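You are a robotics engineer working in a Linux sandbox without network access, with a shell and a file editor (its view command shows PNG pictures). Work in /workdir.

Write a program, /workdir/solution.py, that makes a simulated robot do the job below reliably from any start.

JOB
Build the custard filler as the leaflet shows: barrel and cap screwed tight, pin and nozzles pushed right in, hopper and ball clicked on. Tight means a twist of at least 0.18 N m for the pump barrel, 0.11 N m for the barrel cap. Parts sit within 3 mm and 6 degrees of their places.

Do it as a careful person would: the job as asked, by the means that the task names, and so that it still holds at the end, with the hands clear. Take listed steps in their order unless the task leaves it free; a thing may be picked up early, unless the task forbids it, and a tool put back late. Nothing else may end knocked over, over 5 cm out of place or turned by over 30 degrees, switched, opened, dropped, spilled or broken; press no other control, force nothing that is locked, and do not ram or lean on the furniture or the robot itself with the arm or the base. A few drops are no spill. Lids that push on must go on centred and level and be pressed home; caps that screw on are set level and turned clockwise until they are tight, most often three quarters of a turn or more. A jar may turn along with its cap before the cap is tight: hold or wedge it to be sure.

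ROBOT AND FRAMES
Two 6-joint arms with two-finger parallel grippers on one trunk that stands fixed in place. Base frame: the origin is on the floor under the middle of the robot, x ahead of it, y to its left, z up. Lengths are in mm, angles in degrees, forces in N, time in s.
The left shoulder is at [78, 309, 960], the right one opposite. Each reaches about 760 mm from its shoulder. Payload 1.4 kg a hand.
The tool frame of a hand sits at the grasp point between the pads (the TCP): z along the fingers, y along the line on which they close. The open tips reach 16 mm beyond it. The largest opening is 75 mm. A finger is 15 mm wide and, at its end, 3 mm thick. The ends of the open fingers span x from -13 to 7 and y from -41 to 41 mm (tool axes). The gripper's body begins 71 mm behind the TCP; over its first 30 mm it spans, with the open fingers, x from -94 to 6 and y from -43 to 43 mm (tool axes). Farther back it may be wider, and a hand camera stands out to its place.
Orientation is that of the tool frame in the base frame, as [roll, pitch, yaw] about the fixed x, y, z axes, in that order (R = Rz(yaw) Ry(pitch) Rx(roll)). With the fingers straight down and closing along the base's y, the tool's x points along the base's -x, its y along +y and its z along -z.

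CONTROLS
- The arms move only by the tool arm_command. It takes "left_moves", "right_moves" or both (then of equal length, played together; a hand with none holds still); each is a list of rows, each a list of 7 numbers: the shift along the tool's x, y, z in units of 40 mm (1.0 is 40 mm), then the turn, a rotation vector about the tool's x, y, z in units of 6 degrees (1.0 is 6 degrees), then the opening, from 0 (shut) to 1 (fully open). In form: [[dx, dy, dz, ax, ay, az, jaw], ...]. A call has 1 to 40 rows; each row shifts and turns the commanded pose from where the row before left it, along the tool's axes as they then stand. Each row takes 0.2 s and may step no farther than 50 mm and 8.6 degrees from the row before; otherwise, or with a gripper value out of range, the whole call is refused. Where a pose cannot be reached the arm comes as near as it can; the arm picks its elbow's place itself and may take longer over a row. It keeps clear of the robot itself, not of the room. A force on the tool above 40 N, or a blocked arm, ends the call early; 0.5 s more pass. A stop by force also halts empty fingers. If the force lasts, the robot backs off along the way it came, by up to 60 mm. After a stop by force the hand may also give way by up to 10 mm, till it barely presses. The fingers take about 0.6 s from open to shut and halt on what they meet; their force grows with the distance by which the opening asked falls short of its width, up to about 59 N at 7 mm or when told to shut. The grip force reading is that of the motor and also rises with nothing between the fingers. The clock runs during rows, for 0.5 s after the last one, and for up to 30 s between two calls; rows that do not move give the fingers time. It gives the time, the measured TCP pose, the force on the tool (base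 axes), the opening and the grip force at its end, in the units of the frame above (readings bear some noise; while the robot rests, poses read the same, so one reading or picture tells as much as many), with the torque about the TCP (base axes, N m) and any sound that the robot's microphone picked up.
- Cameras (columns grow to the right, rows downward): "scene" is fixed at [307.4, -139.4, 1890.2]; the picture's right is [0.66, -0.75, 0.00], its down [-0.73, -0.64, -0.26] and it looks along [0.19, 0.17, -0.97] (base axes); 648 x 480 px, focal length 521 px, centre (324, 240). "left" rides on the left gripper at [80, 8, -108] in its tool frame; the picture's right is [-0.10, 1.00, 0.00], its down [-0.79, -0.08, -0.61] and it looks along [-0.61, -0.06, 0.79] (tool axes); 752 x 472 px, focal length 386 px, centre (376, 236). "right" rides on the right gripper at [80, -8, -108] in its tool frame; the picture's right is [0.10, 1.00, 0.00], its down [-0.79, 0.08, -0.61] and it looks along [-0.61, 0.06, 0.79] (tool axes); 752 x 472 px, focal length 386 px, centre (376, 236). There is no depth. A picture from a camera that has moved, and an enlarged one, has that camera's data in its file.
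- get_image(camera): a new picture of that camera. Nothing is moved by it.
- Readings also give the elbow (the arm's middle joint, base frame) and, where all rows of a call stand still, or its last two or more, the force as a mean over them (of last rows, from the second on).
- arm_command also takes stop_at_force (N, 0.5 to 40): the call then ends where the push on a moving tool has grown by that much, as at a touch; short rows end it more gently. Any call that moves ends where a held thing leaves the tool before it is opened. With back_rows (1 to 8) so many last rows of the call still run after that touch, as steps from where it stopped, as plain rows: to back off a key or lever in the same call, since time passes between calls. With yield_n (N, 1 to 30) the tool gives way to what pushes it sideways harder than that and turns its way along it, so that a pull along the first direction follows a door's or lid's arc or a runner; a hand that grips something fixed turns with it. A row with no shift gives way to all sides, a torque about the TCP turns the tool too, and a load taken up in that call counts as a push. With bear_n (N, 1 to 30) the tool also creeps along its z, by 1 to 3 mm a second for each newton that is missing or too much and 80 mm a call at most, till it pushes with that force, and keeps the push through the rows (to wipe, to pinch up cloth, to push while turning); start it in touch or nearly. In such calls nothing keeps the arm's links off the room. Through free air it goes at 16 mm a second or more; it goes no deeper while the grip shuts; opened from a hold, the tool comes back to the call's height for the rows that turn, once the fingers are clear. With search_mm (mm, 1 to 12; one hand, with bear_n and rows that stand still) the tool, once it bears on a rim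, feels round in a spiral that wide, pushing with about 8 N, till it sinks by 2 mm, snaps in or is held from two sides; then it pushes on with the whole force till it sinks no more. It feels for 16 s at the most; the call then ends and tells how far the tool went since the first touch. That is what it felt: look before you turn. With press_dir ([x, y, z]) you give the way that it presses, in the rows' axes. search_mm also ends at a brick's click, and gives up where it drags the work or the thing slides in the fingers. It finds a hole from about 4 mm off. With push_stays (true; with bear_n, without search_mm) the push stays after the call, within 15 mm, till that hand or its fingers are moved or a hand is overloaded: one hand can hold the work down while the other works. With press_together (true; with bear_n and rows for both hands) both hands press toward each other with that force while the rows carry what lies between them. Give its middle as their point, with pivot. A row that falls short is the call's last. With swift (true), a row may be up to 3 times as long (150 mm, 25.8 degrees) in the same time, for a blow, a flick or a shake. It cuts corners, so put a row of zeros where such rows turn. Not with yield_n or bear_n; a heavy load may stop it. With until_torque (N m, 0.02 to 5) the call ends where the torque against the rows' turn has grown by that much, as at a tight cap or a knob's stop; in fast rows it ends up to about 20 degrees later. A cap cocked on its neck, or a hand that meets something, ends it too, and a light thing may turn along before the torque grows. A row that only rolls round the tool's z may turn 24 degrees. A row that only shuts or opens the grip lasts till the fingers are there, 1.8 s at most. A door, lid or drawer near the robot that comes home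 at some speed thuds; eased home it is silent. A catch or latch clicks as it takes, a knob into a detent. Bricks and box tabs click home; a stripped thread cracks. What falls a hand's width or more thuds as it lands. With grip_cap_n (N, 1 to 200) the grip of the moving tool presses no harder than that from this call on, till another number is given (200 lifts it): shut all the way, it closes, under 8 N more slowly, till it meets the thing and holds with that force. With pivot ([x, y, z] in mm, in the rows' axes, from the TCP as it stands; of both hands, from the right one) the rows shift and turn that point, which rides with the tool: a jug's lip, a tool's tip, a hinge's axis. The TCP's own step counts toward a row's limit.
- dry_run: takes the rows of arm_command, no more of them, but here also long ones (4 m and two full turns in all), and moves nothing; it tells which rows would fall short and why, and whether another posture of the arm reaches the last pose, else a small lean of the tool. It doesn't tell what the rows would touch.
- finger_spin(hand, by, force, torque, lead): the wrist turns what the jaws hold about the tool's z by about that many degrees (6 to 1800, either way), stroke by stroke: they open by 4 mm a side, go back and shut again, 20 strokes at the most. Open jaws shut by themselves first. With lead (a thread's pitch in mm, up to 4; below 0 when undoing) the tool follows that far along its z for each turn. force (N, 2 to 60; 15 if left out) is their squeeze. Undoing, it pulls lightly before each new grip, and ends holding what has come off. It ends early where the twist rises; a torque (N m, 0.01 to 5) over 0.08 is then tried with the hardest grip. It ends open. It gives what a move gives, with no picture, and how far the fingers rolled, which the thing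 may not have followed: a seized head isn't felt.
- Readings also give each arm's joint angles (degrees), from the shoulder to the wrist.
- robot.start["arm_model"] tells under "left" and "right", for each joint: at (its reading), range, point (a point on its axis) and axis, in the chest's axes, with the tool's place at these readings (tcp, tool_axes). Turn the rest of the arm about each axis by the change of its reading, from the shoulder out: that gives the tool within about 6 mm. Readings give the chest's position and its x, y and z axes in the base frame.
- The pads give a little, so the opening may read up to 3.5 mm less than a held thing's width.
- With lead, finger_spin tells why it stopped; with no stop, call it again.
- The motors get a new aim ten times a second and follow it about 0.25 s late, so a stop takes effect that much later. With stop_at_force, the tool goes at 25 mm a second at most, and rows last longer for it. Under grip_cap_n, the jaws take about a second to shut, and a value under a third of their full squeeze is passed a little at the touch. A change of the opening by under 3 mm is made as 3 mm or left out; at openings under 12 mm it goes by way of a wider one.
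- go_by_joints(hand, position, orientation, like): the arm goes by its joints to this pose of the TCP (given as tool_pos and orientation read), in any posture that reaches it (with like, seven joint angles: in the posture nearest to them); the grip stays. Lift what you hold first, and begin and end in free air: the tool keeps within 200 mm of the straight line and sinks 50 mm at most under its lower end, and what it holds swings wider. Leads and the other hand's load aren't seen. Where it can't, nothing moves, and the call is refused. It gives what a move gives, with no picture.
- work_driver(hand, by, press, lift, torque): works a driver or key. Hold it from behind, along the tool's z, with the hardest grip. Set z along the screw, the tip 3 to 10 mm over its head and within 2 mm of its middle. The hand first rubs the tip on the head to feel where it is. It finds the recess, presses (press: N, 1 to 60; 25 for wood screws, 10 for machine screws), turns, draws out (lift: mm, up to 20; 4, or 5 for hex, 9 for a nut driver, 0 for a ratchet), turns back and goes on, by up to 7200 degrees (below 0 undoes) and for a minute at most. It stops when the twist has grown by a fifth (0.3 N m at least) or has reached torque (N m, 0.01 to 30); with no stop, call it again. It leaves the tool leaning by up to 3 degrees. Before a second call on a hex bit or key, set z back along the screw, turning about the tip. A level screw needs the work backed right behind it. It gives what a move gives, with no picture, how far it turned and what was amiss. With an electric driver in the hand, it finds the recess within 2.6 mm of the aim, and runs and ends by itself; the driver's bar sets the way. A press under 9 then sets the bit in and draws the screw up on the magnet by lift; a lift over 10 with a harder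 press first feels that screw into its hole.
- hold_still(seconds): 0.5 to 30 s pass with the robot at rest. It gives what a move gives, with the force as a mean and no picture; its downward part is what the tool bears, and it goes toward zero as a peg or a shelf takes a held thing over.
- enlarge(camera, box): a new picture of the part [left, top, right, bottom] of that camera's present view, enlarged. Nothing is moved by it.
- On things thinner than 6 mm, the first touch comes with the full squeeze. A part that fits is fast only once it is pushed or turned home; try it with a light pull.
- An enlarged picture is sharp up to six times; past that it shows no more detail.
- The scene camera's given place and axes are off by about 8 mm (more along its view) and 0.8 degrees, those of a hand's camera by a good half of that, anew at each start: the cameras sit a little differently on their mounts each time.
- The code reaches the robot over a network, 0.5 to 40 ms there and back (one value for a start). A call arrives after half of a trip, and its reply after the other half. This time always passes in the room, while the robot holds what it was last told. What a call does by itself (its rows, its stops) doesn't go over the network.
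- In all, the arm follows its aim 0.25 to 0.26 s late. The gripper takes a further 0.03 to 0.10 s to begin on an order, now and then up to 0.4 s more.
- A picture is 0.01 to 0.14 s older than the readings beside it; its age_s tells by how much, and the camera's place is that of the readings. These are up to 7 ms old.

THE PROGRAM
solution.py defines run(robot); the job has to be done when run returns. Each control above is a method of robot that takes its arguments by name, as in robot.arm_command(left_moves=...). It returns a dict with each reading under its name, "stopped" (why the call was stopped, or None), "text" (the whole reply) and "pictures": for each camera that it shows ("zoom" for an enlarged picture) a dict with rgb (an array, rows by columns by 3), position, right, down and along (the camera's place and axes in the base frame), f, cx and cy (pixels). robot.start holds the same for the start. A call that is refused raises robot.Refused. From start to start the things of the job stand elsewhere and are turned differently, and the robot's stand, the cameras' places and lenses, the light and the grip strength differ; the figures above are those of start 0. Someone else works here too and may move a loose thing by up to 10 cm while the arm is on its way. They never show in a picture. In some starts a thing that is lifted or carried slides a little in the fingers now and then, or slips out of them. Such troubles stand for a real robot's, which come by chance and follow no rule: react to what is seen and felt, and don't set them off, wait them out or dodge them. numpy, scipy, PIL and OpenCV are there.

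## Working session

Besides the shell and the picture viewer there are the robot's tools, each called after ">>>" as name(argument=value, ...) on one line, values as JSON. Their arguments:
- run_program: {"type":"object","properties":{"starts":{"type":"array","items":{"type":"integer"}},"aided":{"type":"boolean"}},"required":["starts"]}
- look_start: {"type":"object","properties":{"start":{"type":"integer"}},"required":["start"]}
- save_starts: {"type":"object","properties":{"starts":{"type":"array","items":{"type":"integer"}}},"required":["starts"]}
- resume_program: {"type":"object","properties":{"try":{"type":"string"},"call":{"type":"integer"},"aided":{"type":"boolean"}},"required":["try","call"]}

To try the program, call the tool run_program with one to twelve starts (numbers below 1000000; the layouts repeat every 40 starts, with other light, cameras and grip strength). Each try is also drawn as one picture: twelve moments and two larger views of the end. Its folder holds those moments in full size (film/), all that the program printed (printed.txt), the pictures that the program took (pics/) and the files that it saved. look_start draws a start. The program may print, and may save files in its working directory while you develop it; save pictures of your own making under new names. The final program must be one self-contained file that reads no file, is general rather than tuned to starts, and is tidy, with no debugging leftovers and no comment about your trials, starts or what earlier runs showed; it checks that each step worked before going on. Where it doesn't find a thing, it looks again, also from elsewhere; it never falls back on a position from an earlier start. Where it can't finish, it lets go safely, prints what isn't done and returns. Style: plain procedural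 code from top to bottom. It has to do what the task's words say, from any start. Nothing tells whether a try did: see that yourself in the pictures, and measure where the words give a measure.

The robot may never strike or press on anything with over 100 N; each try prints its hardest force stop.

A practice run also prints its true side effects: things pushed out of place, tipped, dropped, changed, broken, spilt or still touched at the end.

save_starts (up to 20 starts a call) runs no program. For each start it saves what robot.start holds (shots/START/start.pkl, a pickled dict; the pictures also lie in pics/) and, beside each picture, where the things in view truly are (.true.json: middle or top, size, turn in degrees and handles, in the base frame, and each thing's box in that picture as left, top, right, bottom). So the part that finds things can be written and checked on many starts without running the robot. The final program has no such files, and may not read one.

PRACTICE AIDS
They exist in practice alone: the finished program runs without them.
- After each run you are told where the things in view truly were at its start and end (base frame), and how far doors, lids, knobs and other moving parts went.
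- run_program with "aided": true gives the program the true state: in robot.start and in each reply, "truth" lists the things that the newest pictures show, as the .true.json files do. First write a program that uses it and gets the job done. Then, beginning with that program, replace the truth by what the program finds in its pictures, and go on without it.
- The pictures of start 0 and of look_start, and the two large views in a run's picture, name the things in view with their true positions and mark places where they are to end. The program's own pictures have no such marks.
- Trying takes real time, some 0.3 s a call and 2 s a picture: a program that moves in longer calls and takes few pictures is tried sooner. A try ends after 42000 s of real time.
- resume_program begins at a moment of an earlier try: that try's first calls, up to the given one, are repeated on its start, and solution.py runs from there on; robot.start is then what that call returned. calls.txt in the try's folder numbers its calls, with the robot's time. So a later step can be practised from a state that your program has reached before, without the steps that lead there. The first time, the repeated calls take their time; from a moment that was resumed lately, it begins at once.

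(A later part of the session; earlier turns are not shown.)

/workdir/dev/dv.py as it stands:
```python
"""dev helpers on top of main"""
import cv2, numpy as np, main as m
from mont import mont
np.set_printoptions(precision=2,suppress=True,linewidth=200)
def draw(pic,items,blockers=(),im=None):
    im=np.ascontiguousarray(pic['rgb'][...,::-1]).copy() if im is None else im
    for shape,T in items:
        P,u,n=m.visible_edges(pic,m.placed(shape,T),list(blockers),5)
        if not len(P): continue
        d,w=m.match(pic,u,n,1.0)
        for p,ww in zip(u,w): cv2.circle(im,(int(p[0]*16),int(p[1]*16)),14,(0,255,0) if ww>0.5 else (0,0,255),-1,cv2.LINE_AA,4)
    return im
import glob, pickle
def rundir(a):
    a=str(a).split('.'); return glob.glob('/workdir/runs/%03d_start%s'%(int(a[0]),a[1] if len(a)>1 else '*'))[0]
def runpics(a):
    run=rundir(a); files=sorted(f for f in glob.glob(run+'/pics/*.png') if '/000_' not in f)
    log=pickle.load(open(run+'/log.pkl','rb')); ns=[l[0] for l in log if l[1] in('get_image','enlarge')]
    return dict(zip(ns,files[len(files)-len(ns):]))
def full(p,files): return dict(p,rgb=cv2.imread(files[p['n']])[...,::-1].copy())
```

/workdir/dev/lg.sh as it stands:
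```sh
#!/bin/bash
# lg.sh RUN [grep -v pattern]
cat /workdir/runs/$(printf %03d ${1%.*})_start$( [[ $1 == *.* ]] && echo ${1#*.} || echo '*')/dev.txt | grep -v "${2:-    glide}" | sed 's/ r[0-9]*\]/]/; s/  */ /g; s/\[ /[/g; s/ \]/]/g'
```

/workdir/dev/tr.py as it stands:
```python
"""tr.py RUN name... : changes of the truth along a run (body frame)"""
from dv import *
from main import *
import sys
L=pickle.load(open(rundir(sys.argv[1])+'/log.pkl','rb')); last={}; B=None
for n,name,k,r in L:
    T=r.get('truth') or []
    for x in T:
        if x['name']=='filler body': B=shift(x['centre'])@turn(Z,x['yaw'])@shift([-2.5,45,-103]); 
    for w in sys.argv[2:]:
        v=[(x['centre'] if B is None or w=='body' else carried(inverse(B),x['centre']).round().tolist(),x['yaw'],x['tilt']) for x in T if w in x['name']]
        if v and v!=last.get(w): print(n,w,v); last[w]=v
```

```bash
cd /workdir/dev; ./lg.sh 32 "    glide\|fit body \[[0-9]*\] \|trim"; python3 tr.py 32 pin body
```

```text
[753 992s] grasp pin right tilt 50 1.06 1.02
[759 1001s] fit pin [759] q 0.58 d [-1.4 3.8 0.8 0.1 2.8 1.5]
[763 1005s] fit pin [763] q 0.59 d [-0.5 -0. -0.5 0. 0.4 0.4]
[764 1006s] pick miss [0.9 0.2 -0.3 -0.2 -0.1 -0.2]
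[765 1007s] gap 24.7 for 17.5 [0.9 -0.6 -0.3 0. -0.1 -0.2]
[767 1010s] grasp pin right tilt 50 1.1 1.02
[773 1015s] fit pin [773] q 0.55 d [-0.1 0. 0. 0. 1. -0.4]
[777 1019s] fit pin [777] q 0.56 d [0.1 0.3 -0.1 0. -0.1 0.3]
[778 1020s] pick miss [0.1 0.2 -0.6 -0. 0.2 -0.]
[779 1022s] gap 16.4 for 17.5 [0.4 -1.4 -0.4 -0. -0.2 -0.2]
[782 1024s] fit pin [782] q 0.38 d [3.5 -0.2 -4.2 0.2 0.2 0.2]
[782 1024s] fit pin [782] q 0.33 d [4.7 -0.4 -4. 0.8 4.8 0.5]
[782 1024s] fit pin [782] q 0.42 d [4.3 0.1 -3.5 -0.9 4.6 -0.5]
[786 1031s] fit body [785, 786] q 0.69 d [-0.1 -0.7 -0.4 0.2 0. -0.2]
[786 1031s] fit pin [786] q 0.43 d [0.1 -0. -0.4 0.1 -0.4 0.]
[786 1031s] fit pin [786] q 0.52 d [-0.5 -0.4 -1.9 1. -4.5 0.5]
[786 1031s] look pin [2.5 -108.8 20.3 4. -0.9 0.] None
[792 1036s] fit body [791, 792] q 0.68 d [-0.1 -0.8 -0.4 0.4 -0. -0.]
[792 1036s] fit pin [792] q 0.51 d [-0. -0.1 -0.1 0.2 -0.2 0.1]
[792 1036s] fit pin [792] q 0.50 d [-0. -0.1 -0.1 0.3 -0.3 0.1]
[792 1036s] fit pin [792] q 0.50 d [0. -0.2 -0.2 0.4 -0.3 0.1]
[792 1036s] look pin [-1.8 -52.1 0.7 -0.2 0.4 -0.] None
[797 1040s] fit body [796, 797] q 0.68 d [0. -0.6 -0. 0.2 -0. 0.]
[797 1040s] fit pin [797] q 0.49 d [-0.1 0. 0.2 -0.1 -0. -0.1]
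[797 1040s] fit pin [797] q 0.50 d [0. 0.1 0. -0.2 0.2 -0.1]
[797 1040s] fit pin [797] q 0.50 d [-0. 0.1 0.1 -0.2 0.2 -0.1]
[797 1040s] look pin [0.2 -51.4 1.6 -0.3 -0.1 0.2] None
[802 1043s] fit body [801, 802] q 0.69 d [-0. -0.1 -0. 0. 0. -0.]
[802 1043s] fit pin [802] q 0.47 d [-0. -0. 0.1 -0. 0.1 -0.]
[802 1043s] fit pin [802] q 0.46 d [0. 0. 0.1 -0. 0.2 -0.]
[802 1043s] fit pin [802] q 0.45 d [1.3 -0.1 2.7 0.4 7.4 0.2]
[802 1043s] look pin [2.4 -53.6 -2.3 -0.5 -0.2 0.1] None
[807 1047s] fit body [806, 807] q 0.68 d [0. -0.6 -0.1 0.2 -0. 0.]
[807 1047s] fit pin [807] q 0.46 d [-0. -0.1 -0.1 0.2 -0.3 0.1]
[807 1047s] fit pin [807] q 0.45 d [0.1 -0.1 -0.3 0.3 -0.2 0.2]
[807 1047s] fit pin [807] q 0.30 d [-0.6 -0.2 3.1 0.3 3.6 0.1]
[807 1047s] look pin [-0.4 -53.4 -0.9 -0.1 -0.2 0.1] None
[808 1050s] dip 0 [0.9 -42.5 -0.6 -1.5 -1.2 0.7] inside 38
[809 1054s] rock [0.8 -40.2 -2.5 -0.5 -0.7 0.1]
[812 1055s] fit body [811, 812] q 0.73 d [-0.1 -0.4 0.1 0.1 -0. -0.1]
[812 1055s] fit pin [812] q 0.45 d [-0. -0.2 -0.2 0.3 -0.8 0.2]
[812 1055s] fit pin [812] q 0.43 d [-0.2 -0.2 0. 0.3 -0.8 0.2]
[812 1055s] fit pin [812] q 0.35 d [0.6 0.1 1.8 -0.2 4. -0.1]
[812 1055s] look pin [0.2 -41.6 -2.8 0.3 -0.9 -0.1] None
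[818 1060s] fit body [817, 818] q 0.68 d [-0.1 -0.3 0. 0.1 -0.1 0.]
[818 1060s] fit pin [818] q 0.52 d [0.3 0.3 0. -0.7 1.7 -0.6]
[818 1060s] look pin [-0.2 -49.9 1.6 -1.5 0.4 0.9] None
[823 1064s] fit body [822, 823] q 0.71 d [-0. 0. 0. -0. -0. -0.]
[823 1064s] fit pin [823] q 0.51 d [-0.1 -0. 0.1 -0.1 -0.2 -0.]
[823 1064s] fit pin [823] q 0.41 d [-1.6 0. 5.7 -0.6 4.5 -0.5]
[823 1064s] fit pin [823] q 0.46 d [-1.9 0.8 5.8 -2.6 4.1 -1.3]
[823 1064s] look pin [0.5 -52.8 -1.6 0.1 -0.3 0.2] None
[828 1068s] fit body [827, 828] q 0.72 d [0. -0.3 -0.1 0.1 -0. -0.]
[828 1068s] fit pin [828] q 0.48 d [0. 0.1 0.1 -0.3 0.3 -0.2]
[828 1068s] fit pin [828] q 0.48 d [0.4 -0.3 0. 0.6 1.2 0.4]
[828 1068s] fit pin [828] q 0.45 d [0.6 0.7 1.2 -1.9 3.2 -0.8]
[828 1068s] look pin [0.7 -52.2 -1.5 -0.3 -0.3 0.3] None
[833 1072s] fit body [832, 833] q 0.73 d [-0.1 -0.4 -0.2 0.2 -0. -0.]
[833 1072s] fit pin [833] q 0.54 d [0.1 0. -0.1 -0. 0.1 0.]
[833 1072s] look pin [-0.8 -51.4 1.1 -0.3 0.1 0.2] None
[834 1074s] dip 0 [-0.3 -42.4 -0.9 -1.3 -0.8 0.6] inside 38
[835 1079s] rock [0.6 -41.2 -2.8 -0.6 -0.5 0.]
[838 1080s] fit body [837, 838] q 0.75 d [-0.1 0.1 0.2 -0.1 -0. -0.]
[838 1080s] fit pin [838] q 0.48 d [-0.2 -0.1 0.2 0.3 -0.6 0.2]
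[838 1080s] fit pin [838] q 0.41 d [-3.8 0.7 8.8 -0.5 2.3 -0.]
[838 1080s] fit pin [838] q 0.48 d [-4. 0.9 8.8 -1.4 1.9 -0.2]
[838 1080s] look pin [-0.9 -43.3 -3.3 0.2 -0.7 -0.1] None
[844 1084s] fit body [843, 844] q 0.69 d [-0. -0.5 0.1 0.1 -0.1 -0.]
[844 1084s] fit pin [844] q 0.51 d [-0.2 0.1 0.3 -0.1 0.2 -0.]
[844 1084s] fit pin [844] q 0.50 d [0. 0. 0.1 -0. 0.4 -0.]
[844 1084s] fit pin [844] q 0.40 d [0.2 0.2 1.6 -0.5 3.2 -0.2]
[844 1084s] look pin [1.8 -51. -2.6 -0.5 -0. -0.2] None
[849 1088s] fit body [848, 849] q 0.72 d [0. -0.4 -0.4 0.3 0. 0.]
[849 1088s] fit pin [849] q 0.46 d [0. -0. -0.2 -0. -0.2 -0.]
[849 1088s] fit pin [849] q 0.45 d [0.1 -0.1 -0.3 0.1 -0.2 0.]
[849 1088s] fit pin [849] q 0.36 d [0.5 -0.5 0.1 1.3 1.4 0.6]
[849 1088s] look pin [-0.7 -52. 1.2 0.1 0.2 -0.1] None
[854 1092s] fit body [853, 854] q 0.71 d [-0. 0.1 -0.3 0.1 -0. -0.]
[854 1092s] fit pin [854] q 0.46 d [-0. -0.1 -0. 0.1 -0.1 0.1]
[854 1092s] fit pin [854] q 0.45 d [0.2 -0. -0.2 0. 0.5 0.]
[854 1092s] fit pin [854] q 0.47 d [0.1 -0. -0.2 0. 0.1 0.]
[854 1092s] look pin [-0.6 -53. -2.7 -0.2 0.1 0.1] None
[859 1096s] fit body [858, 859] q 0.70 d [-0. -0.4 -0.1 0.2 -0. -0.]
[859 1096s] fit pin [859] q 0.50 d [0. 0.1 -0. -0.1 0. -0.1]
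[859 1096s] fit pin [859] q 0.51 d [-0. 0.1 0. -0.2 0. -0.1]
[859 1096s] fit pin [859] q 0.48 d [0.6 -0.1 -0.7 0.2 0.6 0.1]
[859 1096s] look pin [-0. -52.1 -0.1 -0.3 0. 0.4] None
[860 1098s] dip 1.2 [1.7 -42.2 -3. -1.5 -1.1 0.6] inside 38
[861 1103s] rock [1.5 -39.1 -3. -0.3 -0.6 -0.1]
[864 1104s] fit body [863, 864] q 0.71 d [-0.1 0.5 0.1 -0.2 0. -0.]
[864 1104s] fit pin [864] q 0.47 d [-0.2 -0.1 0.2 0.3 -0.2 0.2]
[864 1104s] fit pin [864] q 0.48 d [-0.2 -0.1 0.2 0.4 -0.3 0.2]
[864 1104s] fit pin [864] q 0.34 d [0.7 -0.9 1.1 2.6 3.2 1.2]
[864 1104s] look pin [0. -41.5 -3.1 0.2 -0.8 -0.2] None
[870 1109s] fit body [869, 870] q 0.70 d [-0. -0.7 -0.3 0.3 -0. 0.]
[870 1109s] fit pin [870] q 0.54 d [0.8 0.1 -0.1 -0.3 4.3 -0.2]
[870 1109s] look pin [2.1 -51.3 0.9 -4.6 0.4 0.1] None
[875 1112s] fit body [874, 875] q 0.75 d [-0.2 -0.1 0.1 -0. -0.1 -0.1]
[875 1112s] fit pin [875] q 0.54 d [0.3 0. -0.1 -0.1 0.7 -0.]
[875 1112s] look pin [1. -53.9 -1.2 -1. -0.1 0.4] None
[880 1116s] fit body [879, 880] q 0.76 d [-0. -0.3 0.1 0.1 -0.1 0.]
[880 1116s] fit pin [880] q 0.54 d [-0. 0. 0.1 0. 0. 0.]
[880 1116s] look pin [-0.5 -51. 0.1 -0.3 0. 0.1] None
[885 1120s] fit body [884, 885] q 0.75 d [-0.1 0.1 -0.3 0.1 0. -0.]
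[885 1120s] fit pin [885] q 0.54 d [-0. -0. -0. -0. -0.1 -0.]
[885 1120s] look pin [0.7 -53.9 -1.3 -0.3 -0.3 0.3] None
[886 1122s] dip -1.2 [1. -42.2 -2.2 -1.4 -1.2 0.6] inside 38
[887 1127s] rock [2.1 -40.7 -3.3 -0.6 -1. 0.1]
[890 1128s] fit body [889, 890] q 0.72 d [0. 0.5 -0.5 0. 0.1 -0.]
[890 1128s] fit pin [890] q 0.57 d [-0.2 0.1 -0.2 -0.1 -0.9 -0.1]
[890 1128s] look pin [-0.1 -42.8 -3. 0.2 -1.2 0.3] None
[896 1133s] fit body [895, 896] q 0.73 d [-0. -0.6 0.5 -0. -0.1 0.]
[896 1133s] fit pin [896] q 0.55 d [0.1 -0. -0.3 -0. 0.3 -0.]
[896 1133s] look pin [2.5 -50.1 2.2 -0.1 0.5 0.1] None
[901 1136s] fit body [900, 901] q 0.75 d [-0.1 -0.2 0.2 -0. -0.1 -0.]
[901 1136s] fit pin [901] q 0.53 d [0.2 0. 0. -0. 0.4 -0.]
[901 1136s] look pin [-0.6 -53.5 -0.2 -0.4 -0. 0.3] None
[902 1139s] dip 0 [-0.2 -44. -1.1 -1.3 -1.4 0.9] inside 38
[903 1143s] rock [0.5 -42.7 -2.6 -0.5 -0.8 0.1]
[906 1144s] fit body [905, 906] q 0.73 d [-0. 0.2 -0.5 0.1 0.1 -0.]
[906 1144s] fit pin [906] q 0.54 d [0. 0.1 0.1 -0.1 0.2 -0.1]
[906 1144s] look pin [-1. -44.2 -2.8 -0.8 -0.9 0.4] None
[912 1149s] fit body [911, 912] q 0.74 d [-0.1 -0.3 -0. 0.1 -0.1 -0.]
[912 1149s] fit pin [912] q 0.55 d [-0. -0. -0. -0. -0. -0.]
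[912 1149s] look pin [-1.4 -51.1 -3.6 -0.3 0.1 0.1] None
[917 1153s] fit body [916, 917] q 0.66 d [-0.1 -0.1 -0.2 0.1 -0. -0.]
[917 1153s] fit pin [917] q 0.54 d [-0.1 0. 0.1 0. -0.1 0.]
[917 1153s] look pin [-3. -51.7 -2. -0.2 0.2 0.2] None
[922 1156s] fit body [921, 922] q 0.66 d [-0.1 -0.2 -0.2 0.1 -0.1 -0.]
[922 1156s] fit pin [922] q 0.56 d [0.1 -0. -0.1 -0. 0. -0.]
[922 1156s] look pin [-3.1 -52.4 -1.3 -0.2 0.3 0.2] None
[927 1160s] fit body [926, 927] q 0.73 d [-0. -0. -0.2 0.1 -0. 0.]
[927 1160s] fit pin [927] q 0.54 d [0. 0. 0.2 -0.1 0.3 -0.]
[927 1160s] look pin [-1.7 -50.3 -3.4 -0.6 0.1 0.1] None
[928 1162s] dip 2.4 [-0.7 -42.7 -2.6 -1.1 -1.3 0.5] inside 38
[929 1166s] rock [-0.2 -42.1 -2.9 -0.5 -0.9 0.3]
[932 1168s] fit body [931, 932] q 0.75 d [0.1 0.4 -0.5 0. 0.1 0.]
[932 1168s] fit pin [932] q 0.57 d [-0.1 0. 0.1 0. -0.2 0.]
[932 1168s] look pin [-1.3 -43.1 -3.3 -0.4 -1. 0.2] None
[938 1172s] fit body [937, 938] q 0.73 d [-0. 0.1 -0.2 0. -0. 0.]
[938 1172s] fit pin [938] q 0.55 d [0.1 -0. -0.2 -0. 0.1 -0.]
[938 1172s] look pin [3.6 -51. 1.4 -0.4 0.2 0.] None
[943 1176s] fit body [942, 943] q 0.71 d [-0. 0. -0. 0. -0. 0.]
[943 1176s] fit pin [943] q 0.52 d [-0.1 0. 0.1 0. -0.2 0.]
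[943 1176s] look pin [0.2 -53.7 3.2 0.3 0.3 0.] None
[948 1180s] fit body [947, 948] q 0.73 d [0. 0.1 -0.2 0. 0. -0.]
[948 1180s] fit pin [948] q 0.55 d [0.1 -0. -0.1 -0. -0. -0.]
[948 1180s] look pin [1. -52.6 1. 0. 0.1 0.1] None
[949 1182s] dip -2.4 [1.9 -43.3 -1.7 -1.3 -1.1 0.9] inside 38
[950 1186s] rock [1.4 -42.6 -2.1 -1. -0.5 0.5]
[953 1188s] fit body [952, 953] q 0.74 d [0. 0.1 -0.2 -0. 0.1 -0.]
[953 1188s] fit pin [953] q 0.56 d [-0.1 0. 0. 0. -0.1 0.]
[953 1188s] look pin [0.3 -43.9 -2.2 -0.9 -0.7 0.6] None
[959 1192s] fit body [958, 959] q 0.71 d [0. 0.2 -0.3 0. 0. 0.]
[959 1192s] fit pin [959] q 0.54 d [-0.2 0.1 -0.2 -0.3 -0.7 -0.2]
[959 1192s] look pin [2.7 -49.3 1.8 1.1 0.2 0.1] None
[964 1196s] fit body [963, 964] q 0.74 d [-0.1 -0.2 0.1 0.1 -0.1 -0.]
[964 1196s] fit pin [964] q 0.54 d [0.1 0. 0.1 -0.1 0.4 -0.]
[964 1196s] look pin [-1.4 -52. 1.1 -0.4 0. 0.3] None
[969 1200s] fit body [968, 969] q 0.72 d [-0.2 -0.1 0. -0. -0. -0.1]
[969 1200s] fit pin [969] q 0.54 d [0.1 -0. -0.2 -0. 0.1 -0.]
[969 1200s] look pin [-1.3 -54.8 -2.7 -0.3 -0.1 0.4] None
[974 1203s] fit body [973, 974] q 0.74 d [-0.1 -0.2 0.2 -0. -0.1 -0.]
[974 1203s] fit pin [974] q 0.54 d [-0.1 0. 0.1 0. -0.1 0.]
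[974 1203s] look pin [-0.7 -52.8 -1.6 -0. -0.1 0.1] None
[975 1206s] dip 0 [1. -44.4 -1.3 -1.7 -1.6 1.] inside 38
[976 1210s] rock [1.8 -42.3 -2.6 -0.6 -1. 0.2]
[979 1211s] fit body [978, 979] q 0.73 d [-0. 0.1 -0.3 0. 0.1 -0.1]
[979 1211s] fit pin [979] q 0.58 d [0.1 0. 0.1 -0. 0.2 -0.]
[979 1211s] look pin [-0.3 -44.4 -2.6 -0.8 -1.1 0.4] None
[985 1216s] fit body [984, 985] q 0.74 d [-0.1 -0.2 -0.2 0.1 -0. -0.]
[985 1216s] fit pin [985] q 0.56 d [-0.1 0.1 0. -0.1 -0.2 -0.1]
[985 1216s] look pin [1. -49.4 -2.8 -0. -0.3 0.] None
[990 1219s] fit body [989, 990] q 0.67 d [-0.2 -0.4 0. 0.1 -0.1 -0.]
[990 1219s] fit pin [990] q 0.54 d [0.1 0. -0.1 -0.1 0.1 -0.]
[990 1219s] look pin [-2.4 -52.6 -1.2 -0.1 0.3 0.4] None
[995 1223s] fit body [994, 995] q 0.72 d [-0. -0.1 -0.4 0.1 0.1 -0.1]
[995 1223s] fit pin [995] q 0.56 d [0.1 0. -0.1 0. -0. 0.]
[995 1223s] look pin [-0.5 -50.9 -3.7 0. -0.1 -0.2] None
[1000 1227s] fit body [999, 1000] q 0.73 d [-0. 0.1 -0.3 0.1 0. -0.]
[1000 1227s] fit pin [1000] q 0.54 d [-0. 0. 0.1 -0. 0. -0.]
[1000 1227s] look pin [-1.9 -50.9 -4.1 -0. -0.1 0.1] None
[1001 1229s] dip 3.5 [-0.4 -44.3 -3.1 -1.1 -1.3 0.8] inside 38
[1002 1234s] rock [-0.8 -42.4 -3. -0.1 -0.4 0.2]
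[1005 1235s] fit body [1004, 1005] q 0.73 d [0. 0.3 -0.5 0.1 0.1 -0.]
[1005 1235s] fit pin [1005] q 0.57 d [-0.1 0. 0.1 -0. -0.2 -0.]
[1005 1235s] look pin [-2. -43.5 -3.4 -0. -0.6 0.2] None
[1011 1240s] fit body [1010, 1011] q 0.70 d [-0. -0.1 -0.2 0.1 -0.1 0.]
[1011 1240s] fit pin [1011] q 0.55 d [-0.1 0. 0.1 -0.1 -0. -0.]
[1011 1240s] look pin [3.2 -50.2 4.1 -0.1 0.4 -0.2] None
[1016 1243s] fit body [1015, 1016] q 0.70 d [-0.1 0.2 -0.5 0.1 -0. -0.]
[1016 1243s] fit pin [1016] q 0.53 d [-0. -0. 0.1 0.1 0.1 0.]
[1016 1243s] look pin [-0.1 -51. 4.5 0.1 0.5 0.1] None
[1021 1247s] fit body [1020, 1021] q 0.66 d [0. 0. -0.2 0.1 0. 0.]
[1021 1247s] fit pin [1021] q 0.52 d [0.1 -0. -0.2 -0. -0.1 -0.]
[1021 1247s] look pin [1.3 -53.5 3.9 0.2 0.2 -0.1] None
[1022 1249s] dip -3.5 [0.9 -43.3 -0.7 -1.4 -1.1 0.8] inside 38
[1023 1254s] rock [1.6 -40.6 -2.3 -0.4 -0.8 0.]
[1026 1255s] fit body [1025, 1026] q 0.74 d [0. 0.2 -0.2 -0. 0. -0.]
[1026 1255s] fit pin [1026] q 0.57 d [0. -0. 0. 0. 0.1 0.]
[1026 1255s] look pin [-0.8 -43.8 -2.6 -0.5 -0.8 0.2] None
[1027 1256s] Traceback (most recent call last):
 File "/workdir/dev/wrap.py", line 64, in guarded
 try: f()
 ~^^
 File "solution.py", line 9, in job
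 hand=bring(name)
 File "/workdir/dev/main.py", line 1378, in bring
 enter(hand, name)
 ~~~~~^^^^^^^^^^^^
 File "/workdir/dev/main.py", line 1340, in enter
 raise Trouble('the %s does not go into its seat' % name)
main.Trouble: the pin does not go into its seat

754 pin [([349.0, -89.0, 20.0], -91.0, 90)]
754 body [([510.0, 40.0, 855.0], -91.0, 0)]
779 pin [([350.0, -89.0, 20.0], -91.0, 90)]
780 pin [([350.0, -88.0, 48.0], -91.0, 91)]
783 pin [([2.0, -107.0, 216.0], -94.0, 98)]
787 pin [([-2.0, -60.0, 200.0], -95.0, 98)]
788 pin [([-1.0, -61.0, 196.0], -93.0, 94)]
789 pin [([-2.0, -50.0, 195.0], -93.0, 94)]
793 pin [([-1.0, -62.0, 195.0], -93.0, 94)]
794 pin [([-0.0, -50.0, 197.0], -93.0, 94)]
795 pin [([-0.0, -50.0, 196.0], -93.0, 94)]
798 pin [([-1.0, -62.0, 194.0], -93.0, 94)]
799 pin [([2.0, -52.0, 192.0], -93.0, 94)]
803 pin [([-1.0, -62.0, 194.0], -93.0, 95)]
804 pin [([-1.0, -52.0, 193.0], -92.0, 94)]
808 pin [([-1.0, -41.0, 193.0], -91.0, 92)]
809 pin [([-1.0, -40.0, 191.0], -92.0, 94)]
813 pin [([-1.0, -40.0, 191.0], -93.0, 96)]
814 pin [([-2.0, -60.0, 190.0], -91.0, 92)]
815 pin [([-1.0, -48.0, 196.0], -91.0, 92)]
816 pin [([-1.0, -48.0, 195.0], -91.0, 92)]
819 pin [([-1.0, -60.0, 193.0], -92.0, 94)]
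820 pin [([-0.0, -51.0, 193.0], -92.0, 94)]
821 pin [([-0.0, -50.0, 193.0], -92.0, 94)]
824 pin [([-1.0, -60.0, 195.0], -92.0, 94)]
825 pin [([1.0, -50.0, 193.0], -92.0, 94)]
829 pin [([-1.0, -60.0, 193.0], -93.0, 94)]
830 pin [([-1.0, -49.0, 195.0], -93.0, 94)]
834 pin [([-2.0, -41.0, 193.0], -92.0, 93)]
835 pin [([-2.0, -41.0, 191.0], -93.0, 94)]
839 pin [([-2.0, -41.0, 192.0], -94.0, 96)]
840 pin [([-1.0, -61.0, 196.0], -93.0, 94)]
841 pin [([2.0, -49.0, 192.0], -93.0, 94)]
845 pin [([-2.0, -60.0, 195.0], -93.0, 95)]
846 pin [([-1.0, -51.0, 196.0], -93.0, 94)]
850 pin [([-2.0, -61.0, 193.0], -92.0, 94)]
851 pin [([-1.0, -51.0, 192.0], -92.0, 94)]
852 pin [([-1.0, -51.0, 191.0], -92.0, 94)]
855 pin [([-3.0, -61.0, 195.0], -92.0, 94)]
856 pin [([-0.0, -51.0, 194.0], -92.0, 94)]
860 pin [([0.0, -41.0, 191.0], -92.0, 93)]
861 pin [([-1.0, -39.0, 191.0], -92.0, 94)]
865 pin [([-1.0, -40.0, 191.0], -94.0, 96)]
866 pin [([1.0, -59.0, 189.0], -91.0, 89)]
867 pin [([2.0, -49.0, 194.0], -91.0, 89)]
871 pin [([-2.0, -61.0, 198.0], -92.0, 94)]
872 pin [([-0.0, -51.0, 194.0], -92.0, 93)]
876 pin [([-2.0, -59.0, 197.0], -92.0, 95)]
877 pin [([-1.0, -48.0, 195.0], -92.0, 94)]
881 pin [([-3.0, -59.0, 200.0], -92.0, 95)]
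882 pin [([-0.0, -51.0, 194.0], -92.0, 94)]
886 pin [([-1.0, -40.0, 193.0], -91.0, 93)]
887 pin [([-1.0, -40.0, 192.0], -92.0, 94)]
891 pin [([-1.0, -40.0, 191.0], -93.0, 95)]
892 pin [([-2.0, -56.0, 197.0], -92.0, 94)]
893 pin [([2.0, -47.0, 197.0], -92.0, 93)]
897 pin [([-2.0, -59.0, 195.0], -92.0, 93)]
898 pin [([-1.0, -50.0, 194.0], -92.0, 93)]
902 pin [([-2.0, -41.0, 193.0], -91.0, 92)]
903 pin [([-2.0, -41.0, 192.0], -92.0, 93)]
904 pin [([-2.0, -40.0, 192.0], -92.0, 93)]
907 pin [([-1.0, -42.0, 192.0], -93.0, 94)]
908 pin [([-4.0, -59.0, 197.0], -92.0, 94)]
909 pin [([-1.0, -47.0, 191.0], -93.0, 93)]
913 pin [([-4.0, -59.0, 197.0], -93.0, 94)]
914 pin [([-3.0, -48.0, 193.0], -92.0, 93)]
918 pin [([-4.0, -59.0, 195.0], -93.0, 94)]
919 pin [([-3.0, -49.0, 193.0], -92.0, 94)]
923 pin [([-3.0, -58.0, 192.0], -93.0, 94)]
924 pin [([-2.0, -47.0, 191.0], -93.0, 94)]
928 pin [([-2.0, -40.0, 192.0], -92.0, 93)]
929 pin [([-2.0, -40.0, 191.0], -92.0, 94)]
933 pin [([-2.0, -40.0, 192.0], -94.0, 95)]
934 pin [([-1.0, -59.0, 201.0], -93.0, 95)]
935 pin [([4.0, -48.0, 196.0], -93.0, 94)]
939 pin [([-0.0, -60.0, 200.0], -93.0, 95)]
940 pin [([-0.0, -51.0, 198.0], -93.0, 94)]
944 pin [([-0.0, -59.0, 199.0], -93.0, 95)]
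945 pin [([1.0, -50.0, 196.0], -93.0, 94)]
949 pin [([0.0, -41.0, 193.0], -91.0, 93)]
950 pin [([-1.0, -41.0, 192.0], -92.0, 93)]
954 pin [([-1.0, -41.0, 192.0], -93.0, 94)]
955 pin [([-1.0, -56.0, 199.0], -93.0, 94)]
956 pin [([3.0, -47.0, 196.0], -93.0, 94)]
960 pin [([-1.0, -61.0, 193.0], -93.0, 93)]
961 pin [([-1.0, -49.0, 195.0], -93.0, 93)]
965 pin [([-1.0, -61.0, 196.0], -93.0, 94)]
966 pin [([-1.0, -51.0, 192.0], -93.0, 93)]
970 pin [([-2.0, -61.0, 195.0], -93.0, 94)]
971 pin [([-0.0, -49.0, 193.0], -93.0, 93)]
975 pin [([0.0, -41.0, 193.0], -92.0, 91)]
976 pin [([-1.0, -40.0, 192.0], -93.0, 93)]
980 pin [([-1.0, -41.0, 192.0], -93.0, 94)]
981 pin [([-3.0, -56.0, 195.0], -93.0, 94)]
982 pin [([1.0, -45.0, 192.0], -93.0, 93)]
986 pin [([-5.0, -58.0, 194.0], -93.0, 94)]
987 pin [([-2.0, -49.0, 194.0], -93.0, 93)]
991 pin [([-3.0, -60.0, 191.0], -93.0, 94)]
992 pin [([1.0, -47.0, 192.0], -94.0, 93)]
993 pin [([-0.0, -47.0, 191.0], -94.0, 93)]
996 pin [([-4.0, -58.0, 193.0], -93.0, 94)]
997 pin [([-1.0, -47.0, 190.0], -93.0, 93)]
998 pin [([-1.0, -47.0, 191.0], -93.0, 93)]
1001 pin [([-2.0, -41.0, 191.0], -92.0, 92)]
1002 pin [([-2.0, -40.0, 191.0], -93.0, 94)]
1006 pin [([-2.0, -40.0, 192.0], -94.0, 95)]
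1007 pin [([-1.0, -58.0, 204.0], -93.0, 95)]
1008 pin [([4.0, -47.0, 199.0], -94.0, 93)]
1012 pin [([1.0, -60.0, 200.0], -94.0, 94)]
1013 pin [([-0.0, -48.0, 199.0], -94.0, 94)]
1017 pin [([-1.0, -58.0, 200.0], -94.0, 94)]
1018 pin [([2.0, -51.0, 198.0], -94.0, 94)]
1022 pin [([0.0, -41.0, 193.0], -92.0, 92)]
1023 pin [([-1.0, -41.0, 192.0], -93.0, 93)]
1023 body [([511.0, 40.0, 855.0], -91.0, 0)]
1027 pin [([-1.0, -41.0, 192.0], -94.0, 94)]
```

```bash
cd /workdir; ls dev dev/src; wc -l dev/src/*.py
```

```text
dev:
__pycache__
all3.pkl
ba.py
ba2.py
ba3.py
base.py
body0.pkl
body0.py
body1.pkl
build.py
cal24.pkl
cams2.pkl
col.py
data.py
dv.py
ex1.py
final.py
fine.py
fing.py
geo.py
go.py
kerr.py
kin0.py
layout.pkl
leaf.py
lg.sh
m1.py
main.py
mont.py
montf.py
ref.py
show.py
src
stiff.py
t1.py
t2.py
t3.py
tp.py
tq.py
tr.py
ts.py
wrap.py

dev/src:
a_geometry.py
b_kit.py
c_vision.py
d_arm.py
e_looking.py
f_planning.py
g_handling.py
  194 dev/src/a_geometry.py
   76 dev/src/b_kit.py
  152 dev/src/c_vision.py
  307 dev/src/d_arm.py
  241 dev/src/e_looking.py
  123 dev/src/f_planning.py
  342 dev/src/g_handling.py
 1435 total
```

```bash
cd /workdir/dev; cat src/a_geometry.py src/b_kit.py
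```

```text
"""Builds the custard filler of the leaflet.

The hand cameras find each part by laying a model's edges on the picture. The same fit, with the part in the
fingers and its seat in one view, steers it in, and afterwards tells whether it is home.

Lengths are in mm, angles in degrees, forces in N and torques in N m. Poses are 4 x 4 matrices. The body's frame
has its origin on the board under the post, x toward the pump, y away from the nozzles and z up.
"""
import itertools

import cv2
import numpy as np
from scipy.optimize import least_squares
from scipy.spatial import ConvexHull
from scipy.spatial.transform import Rotation


class Trouble(Exception):
    """Something did not go as planned."""


# ---------------------------------------------------------------- poses

X, Y, Z = np.eye(3)


def pose(rotation, position):
    result = np.zeros(np.broadcast_shapes(np.shape(rotation)[:-2], np.shape(position)[:-1]) + (4, 4))
    result[..., :3, :3], result[..., :3, 3], result[..., 3, 3] = rotation, position, 1
    return result


def shift(position):
    return pose(np.eye(3), position)


def turn(axis, angle=1.0):
    """A turn about an axis through the origin; a list of angles gives a list of poses."""
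    return pose(Rotation.from_rotvec(np.multiply.outer(angle, axis), degrees=True).as_matrix(), np.zeros(3))


def inverse(frame):
    back = np.swapaxes(frame[..., :3, :3], -1, -2)
    return pose(back, -(back @ frame[..., :3, 3:])[..., 0])


def carried(frame, points):
    """The points of a frame, given in the frame that holds it."""
    return np.asarray(points, float) @ frame[:3, :3].T + frame[:3, 3]


def twist(numbers):
    """The pose of a shift and a rotation vector."""
    return shift(numbers[:3]) @ turn(numbers[3:6])


def untwist(frame):
    return np.concatenate([frame[..., :3, 3], Rotation.from_matrix(frame[..., :3, :3]).as_rotvec(degrees=True)], -1)


def pointing(heading, tilt):
    """The tool with its fingers tilted from straight down toward a heading, the camera behind them."""
    return turn(Z, heading) @ turn(Y, 180 - tilt)


def length(vector):
    return np.linalg.norm(vector, axis=-1)


# ---------------------------------------------------------------- shapes: lists of convex or turned solids

def hull(corners, edges=True):
    """A convex solid with flat faces."""
    corners = np.array(corners, float)
    skin = ConvexHull(corners)
    lines = sorted(sorted(np.delete(face, k)) for i, face in enumerate(skin.simplices)
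                   for k, j in enumerate(skin.neighbors[i])
                   if edges and j > i and skin.equations[i, :3] @ skin.equations[j, :3] < 0.97)
    return dict(frame=np.eye(4), planes=np.unique(skin.equations.round(5), axis=0), lines=corners[lines or []],
                middle=corners.mean(0), radius=length(corners - corners.mean(0)).max(), opaque=True)


def box(x0, x1, y0, y1, z0, z1, edges=True):
    return hull([[x, y, z] for x in (x0, x1) for y in (y0, y1) for z in (z0, z1)], edges)


def lathe(profile, frame=np.eye(4), opaque=True):
    """A solid turned about z from (radius, height) corners; a third entry marks a corner that shows no edge."""
    profile = np.array([(*corner, 0)[:3] for corner in profile], float)
    section = np.vstack([profile[:, :2] + nudge for nudge in ([0, 0], [-0.01, 0], [0, 0.01])])
    section[section[:, 0] <= 0, 0] = -50
    low, high = profile[:, 1].min(), profile[:, 1].max()
    return dict(frame=frame, profile=profile, section=ConvexHull(section).equations, middle=Z * (low + high) / 2,
                radius=np.hypot(profile[:, 0].max(), (high - low) / 2), opaque=opaque)


def tube(outer, inner, low, high, frame=np.eye(4), opaque=True):
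    return lathe([(inner, low), (outer, low), (outer, high), (inner, high), (inner, low, 1)], frame, opaque)


def sphere(radius, height):
    """A sphere whose middle lies on z, with a flat foot at the origin."""
    angles = np.linspace(-np.arcsin(height / radius), np.pi / 2, 12)
    return dict(lathe([(radius * np.cos(a), height + radius * np.sin(a), 1) for a in angles]), sphere=(radius, height))


def placed(shape, frame):
    return [{**solid, 'frame': frame @ solid['frame']} for solid in shape]


def distance(shape, points, far=60):
    """About how far the points lie outside a shape, up to far; below zero inside it."""
    flat = points.reshape(-1, 3)
    result = np.full(len(flat), float(far))
    for solid in shape:
        offset = flat - carried(solid['frame'], solid['middle'])
        near = np.flatnonzero(np.einsum('ij,ij->i', offset, offset) < (solid['radius'] + far) ** 2)
        local = carried(inverse(solid['frame']), flat[near])
        if 'planes' in solid:
            outside = local @ solid['planes'][:, :3].T + solid['planes'][:, 3]
        else:
            outside = np.c_[length(local[:, :2]), local[:, 2]] @ solid['section'][:, :2].T + solid['section'][:, 2]
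        result[near] = np.minimum(result[near], outside.max(1))
    return result.reshape(points.shape[:-1])


def outline(shape, eye, step):
    """Points along the edges of a shape as seen from eye, and the directions of those edges."""
    points, directions = [np.zeros((0, 3))], [np.zeros((0, 3))]
    for solid in shape:
        frame, lines = solid['frame'], list(solid.get('lines', []))
        local, circles = carried(inverse(frame), eye), []
        if 'sphere' in solid:
            radius, height = solid['sphere']
            sight = local - height * Z
            frame = frame @ pose(Rotation.align_vectors([sight], [Z])[0].as_matrix(), height * Z)
            circles = [(radius * np.sqrt(1 - min(1, radius ** 2 / (sight @ sight))), radius ** 2 / length(sight))]
        elif 'profile' in solid:
            circles = [(radius, height) for radius, height, smooth in solid['profile'] if radius > 0 and not smooth]
            for (r0, z0, _), (r1, z1, _) in zip(solid['profile'], solid['profile'][1:]):
                graze = (r0 + (r1 - r0) / (z1 - z0) * (local[2] - z0)) / length(local[:2]) if z1 > z0 + 0.3 else 1
                if abs(graze) < 1:
                    for angle in np.arctan2(local[1], local[0]) + np.array([1, -1]) * np.arccos(graze):
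                        lines.append([[r * np.cos(angle), r * np.sin(angle), z] for r, z in ((r0, z0), (r1, z1))])
        for radius, height in circles:
            angles = np.linspace(0, 2 * np.pi, int(2 * np.pi * radius / step) + 4)[1:]
            cos, sin = np.cos(angles), np.sin(angles)
            points.append(carried(frame, np.c_[radius * cos, radius * sin, height + 0 * cos]))
            directions.append(np.c_[-sin, cos, 0 * cos] @ frame[:3, :3].T)
        for line in lines:
            start, end = carried(frame, line)
            count = max(1, int(length(end - start) / step))
            points.append(start + np.outer((np.arange(count) + 0.5) / count, end - start))
            directions.append(np.tile((end - start) / length(end - start), (count, 1)))
    return np.vstack(points), np.vstack(directions)


def hidden(shape, points, eye, slack):
    """Which points a shape hides from eye, when it is shrunk by slack (or grown, if that is below zero)."""
    result = np.zeros(len(points), bool)
    span = length(eye - points)
    rays = (points - eye) / span[:, None]
    for solid in shape:
        middle = carried(solid['frame'], solid['middle']) - eye
        near = np.flatnonzero(middle @ middle - (rays @ middle) ** 2 < (solid['radius'] + 3) ** 2)
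        if not solid['opaque'] or not len(near):
            continue
        back = inverse(solid['frame'])
        p = carried(back, points[near])
        v = carried(back, eye) - p
        with np.errstate(divide='ignore', invalid='ignore'):
            if 'planes' in solid:
                speed = v @ solid['planes'][:, :3].T
                t = -(p @ solid['planes'][:, :3].T + solid['planes'][:, 3] + slack) / speed
                result[near] |= np.where(speed < 0, t, 0).max(1).clip(0) < np.where(speed >= 0, t, 1).min(1).clip(None, 1)
                continue
            first = max(6 * slack, 0) / span[near]
            for (r0, z0, _), (r1, z1, _) in zip(solid['profile'], solid['profile'][1:]):
                if z0 == z1:
                    t = (z0 - p[:, 2]) / v[:, 2]
                    r = length(p[:, :2] + t[:, None] * v[:, :2])
                    result[near] |= (t > first) & (t < 1) & (r >= min(r0, r1)) & (r < max(r0, r1) - slack)
                    continue
                k = (r1 - r0) / (z1 - z0)
                r = r0 + k * (p[:, 2] - z0) - slack * np.sign(z1 - z0) * np.hypot(1, k)
                a = v[:, 0] ** 2 + v[:, 1] ** 2 - (k * v[:, 2]) ** 2
                b = p[:, 0] * v[:, 0] + p[:, 1] * v[:, 1] - r * k * v[:, 2]
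                root = np.sqrt(b * b - a * (p[:, 0] ** 2 + p[:, 1] ** 2 - r * r))
                for t in ((-b - root) / a, (-b + root) / a):
                    z = p[:, 2] + t * v[:, 2]
                    result[near] |= (t > first) & (t < 1) & (z > min(z0, z1)) & (z < max(z0, z1))
    return result


# ---------------------------------------------------------------- the kit

ALONG_Y = turn(X, -90)
INLET, PUMP = -80, 70
BODY = [
    box(-119.4, 124, -129, 39.2, 0.5, 11.6), box(-109.6, 103.9, -31, 31, 11.6, 61.5),
    *[lathe([(16.9, 61.5), (16.9, 79.5, 1), (15.6, 82), (11.9, 82), (11.9, 70, 1), (0, 70)], shift([x, 0, 0]))
      for x in (INLET, PUMP)],
    *[lathe([(0, -31), (8.9, -31, 1), (8.9, -56), (11.2, -56), (11.2, -31)], shift([x, 0, 43.6]) @ ALONG_Y)
      for x in (35, 85)],
    box(-11.8, 11.8, -15.7, 15.7, 61.5, 185.6), box(-15, -11.8, -15.7, 15.7, 170.6, 206),
    box(-11.8, 11.8, -15.7, -8.7, 185.6, 206), box(-11.8, 11.8, 8.7, 15.7, 185.6, 206),
    lathe([(5, -15.7)], shift([0, 0, 194]) @ ALONG_Y)]

# Upright parts have their origin in the middle of their foot, the handle in its hole, and the pin and the nozzles
# in the shoulder that seats, with y along the way in. rest: the origin's height over the board. axis: what the part
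# is round about. colour: the logarithms of red / green, blue / green and brightness, each against the board's wood.
KIT = {
    'hopper': dict(rest=0, axis=Z, colour=(-0.08, 0.08, 0.0), shape=[
        lathe([(0, 0), (21.9, 0), (21.9, 32, 1)]),
        lathe([(0, 32), (21.9, 32, 1), (52.4, 82.7, 1), (52.4, 108.8), (49, 108.8), (49, 83, 1), (0, 83)])]),
    'lid': dict(rest=0, axis=Z, colour=(-0.75, 0.25, 0.0), shape=[
        lathe([(0, 7), (54, 7), (54, 10.4), (0, 10.4)]), lathe([(0, 10.4), (50, 10.4, 1), (0, 12)]),
        lathe([(0, 11.6), (9.9, 11.6), (12, 27.9), (10.3, 30), (0, 30)])]),
    'tray': dict(rest=0, axis=None, colour=(-0.12, 0.22, -1.1), shape=[
        *[hull([[x * s, y * t, z] for x, y in corners for z in (0.6, 17.3) for t in (1, -1)])
          for s in (1, -1) for corners in [((49.4, 27.2), (47.2, 27.2))]],
        *[box(-49.4, 49.4, y - 1.1, y + 1.1, 0.6, 17.3) for y in (26.1, -26.1)],
        box(-48, 48, -26, 26, 0.6, 2.5, edges=False)]),
    'handle': dict(rest=16, axis=None, colour=(-0.11, 0.18, -0.2), shape=[
        box(-10.7, 128, -7.7, 7.7, -7.8, 7.8), lathe([(3.9, 7.8), (3.9, 22.5), (0, 22.5)], shift([118.3, 0, 0])),
        *[lathe([(5, y)], ALONG_Y) for y in (-7.7, 7.7)]]),
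    'cap': dict(rest=0, axis=Z, colour=(-0.11, 0.2, -0.9), shape=[
        lathe([(0, 0.2), (27.65, 0.2), (27.65, 18), (6.9, 18), (6.9, 12, 1), (0, 12)])]),
    'ball': dict(rest=0, axis=Z, colour=(0.8, 0.15, -0.9), shape=[sphere(16.25, 15)]),
    'ring': dict(rest=7, axis=Z, colour=(-0.6, -0.25, -0.5), shape=[
        lathe([(18, 0.4), (24, 0.4), (24, 7.35), (23.45, 8), (18.6, 8), (18, 7.35, 1), (18, 0.4, 1)])]),
    'collar': dict(rest=0, axis=Z, colour=(0.05, -0.75, -0.2), shape=[
        lathe([(6.65, 0.4), (13, 0.2), (13, 13.2), (12.45, 14), (7.6, 14), (6.65, 12.7), (6.65, 0.4, 1)])]),
    'cone': dict(rest=0, axis=Z, colour=(-0.38, 0.68, -0.8), shape=[
        lathe([(0, 0), (8.5, 0), (10, 2, 1), (10, 6), (0, 6)]), lathe([(5.95, 6), (5.95, 23, 1), (5.1, 25), (0, 25)])]),
    'pin': dict(rest=20, axis=Y, colour=(0.09, -0.58, -0.3), shape=[
        lathe([(0, -16.6), (8.1, -16.6), (8.9, -15.8, 1), (8.9, -0.5), (0, -0.5)], ALONG_Y),
        lathe([(4, 0), (4, 36.8, 1), (1.5, 42), (0, 42)], ALONG_Y)]),
    'nozzle': dict(rest=20, axis=Y, colour=(-0.13, 0.2, 0.15), shape=[
        lathe([(0, -18), (5.8, -18), (10, -14), (10, 0), (0, 0)], ALONG_Y),
        lathe([(7, 0), (7, 22.9), (0, 22.9)], ALONG_Y),
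        lathe([(0, -61), (1.8, -61), (3, -56.5, 1), (3, -18)], ALONG_Y)]),
    'piston': dict(rest=0, axis=Z, colour=(-0.11, 0.2, 0.0), shape=[
        lathe([(0, 0.1), (16.5, 0.1), (16.5, 13.9), (0, 13.9)]),
        lathe([(6, 13.9), (6, 70.6, 1), (5.15, 73), (0, 73)])]),
    'spring': dict(rest=0, axis=Z, colour=(-0.1, 0.18, -0.1), shape=[
        tube(15.8, 13.4, z - 1.2, z + 1.2, opaque=False) for z in (1.3, 28.7)] + [
        lathe([(0, 2), (15.6, 2, 1), (15.6, 28, 1), (0, 28)], opaque=False)]),
    'barrel': dict(rest=0, axis=Z, colour=(-0.1, 0.15, -0.1), shape=[tube(22, 19.2, 0.2, 75, opaque=False)]),
}


def kind(name):
    return KIT[name.split()[0]]


def filling(shape, low, high, count):
    """Points spread evenly over where the distance from a shape lies between low and high."""
    edges = outline(shape, np.array([300.0, 200, 100]), 3)[0]
    points = np.random.default_rng(0).uniform(edges.min(0) - max(high, 0), edges.max(0) + max(high, 0), (6000, 3))
    gap = distance(shape, points)
    return points[(gap > low) & (gap < high)][:count]


for part in KIT.values():
    part['inside'], part['around'] = filling(part['shape'], -99, -0.5, 24), filling(part['shape'], 6, 12, 24)
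    part['skin'] = filling(part['shape'], -2, 0, 60)
    part['middle'], part['low'] = part['skin'].mean(0), outline(part['shape'], 500 * X, 1)[0][:, 2].min()
```

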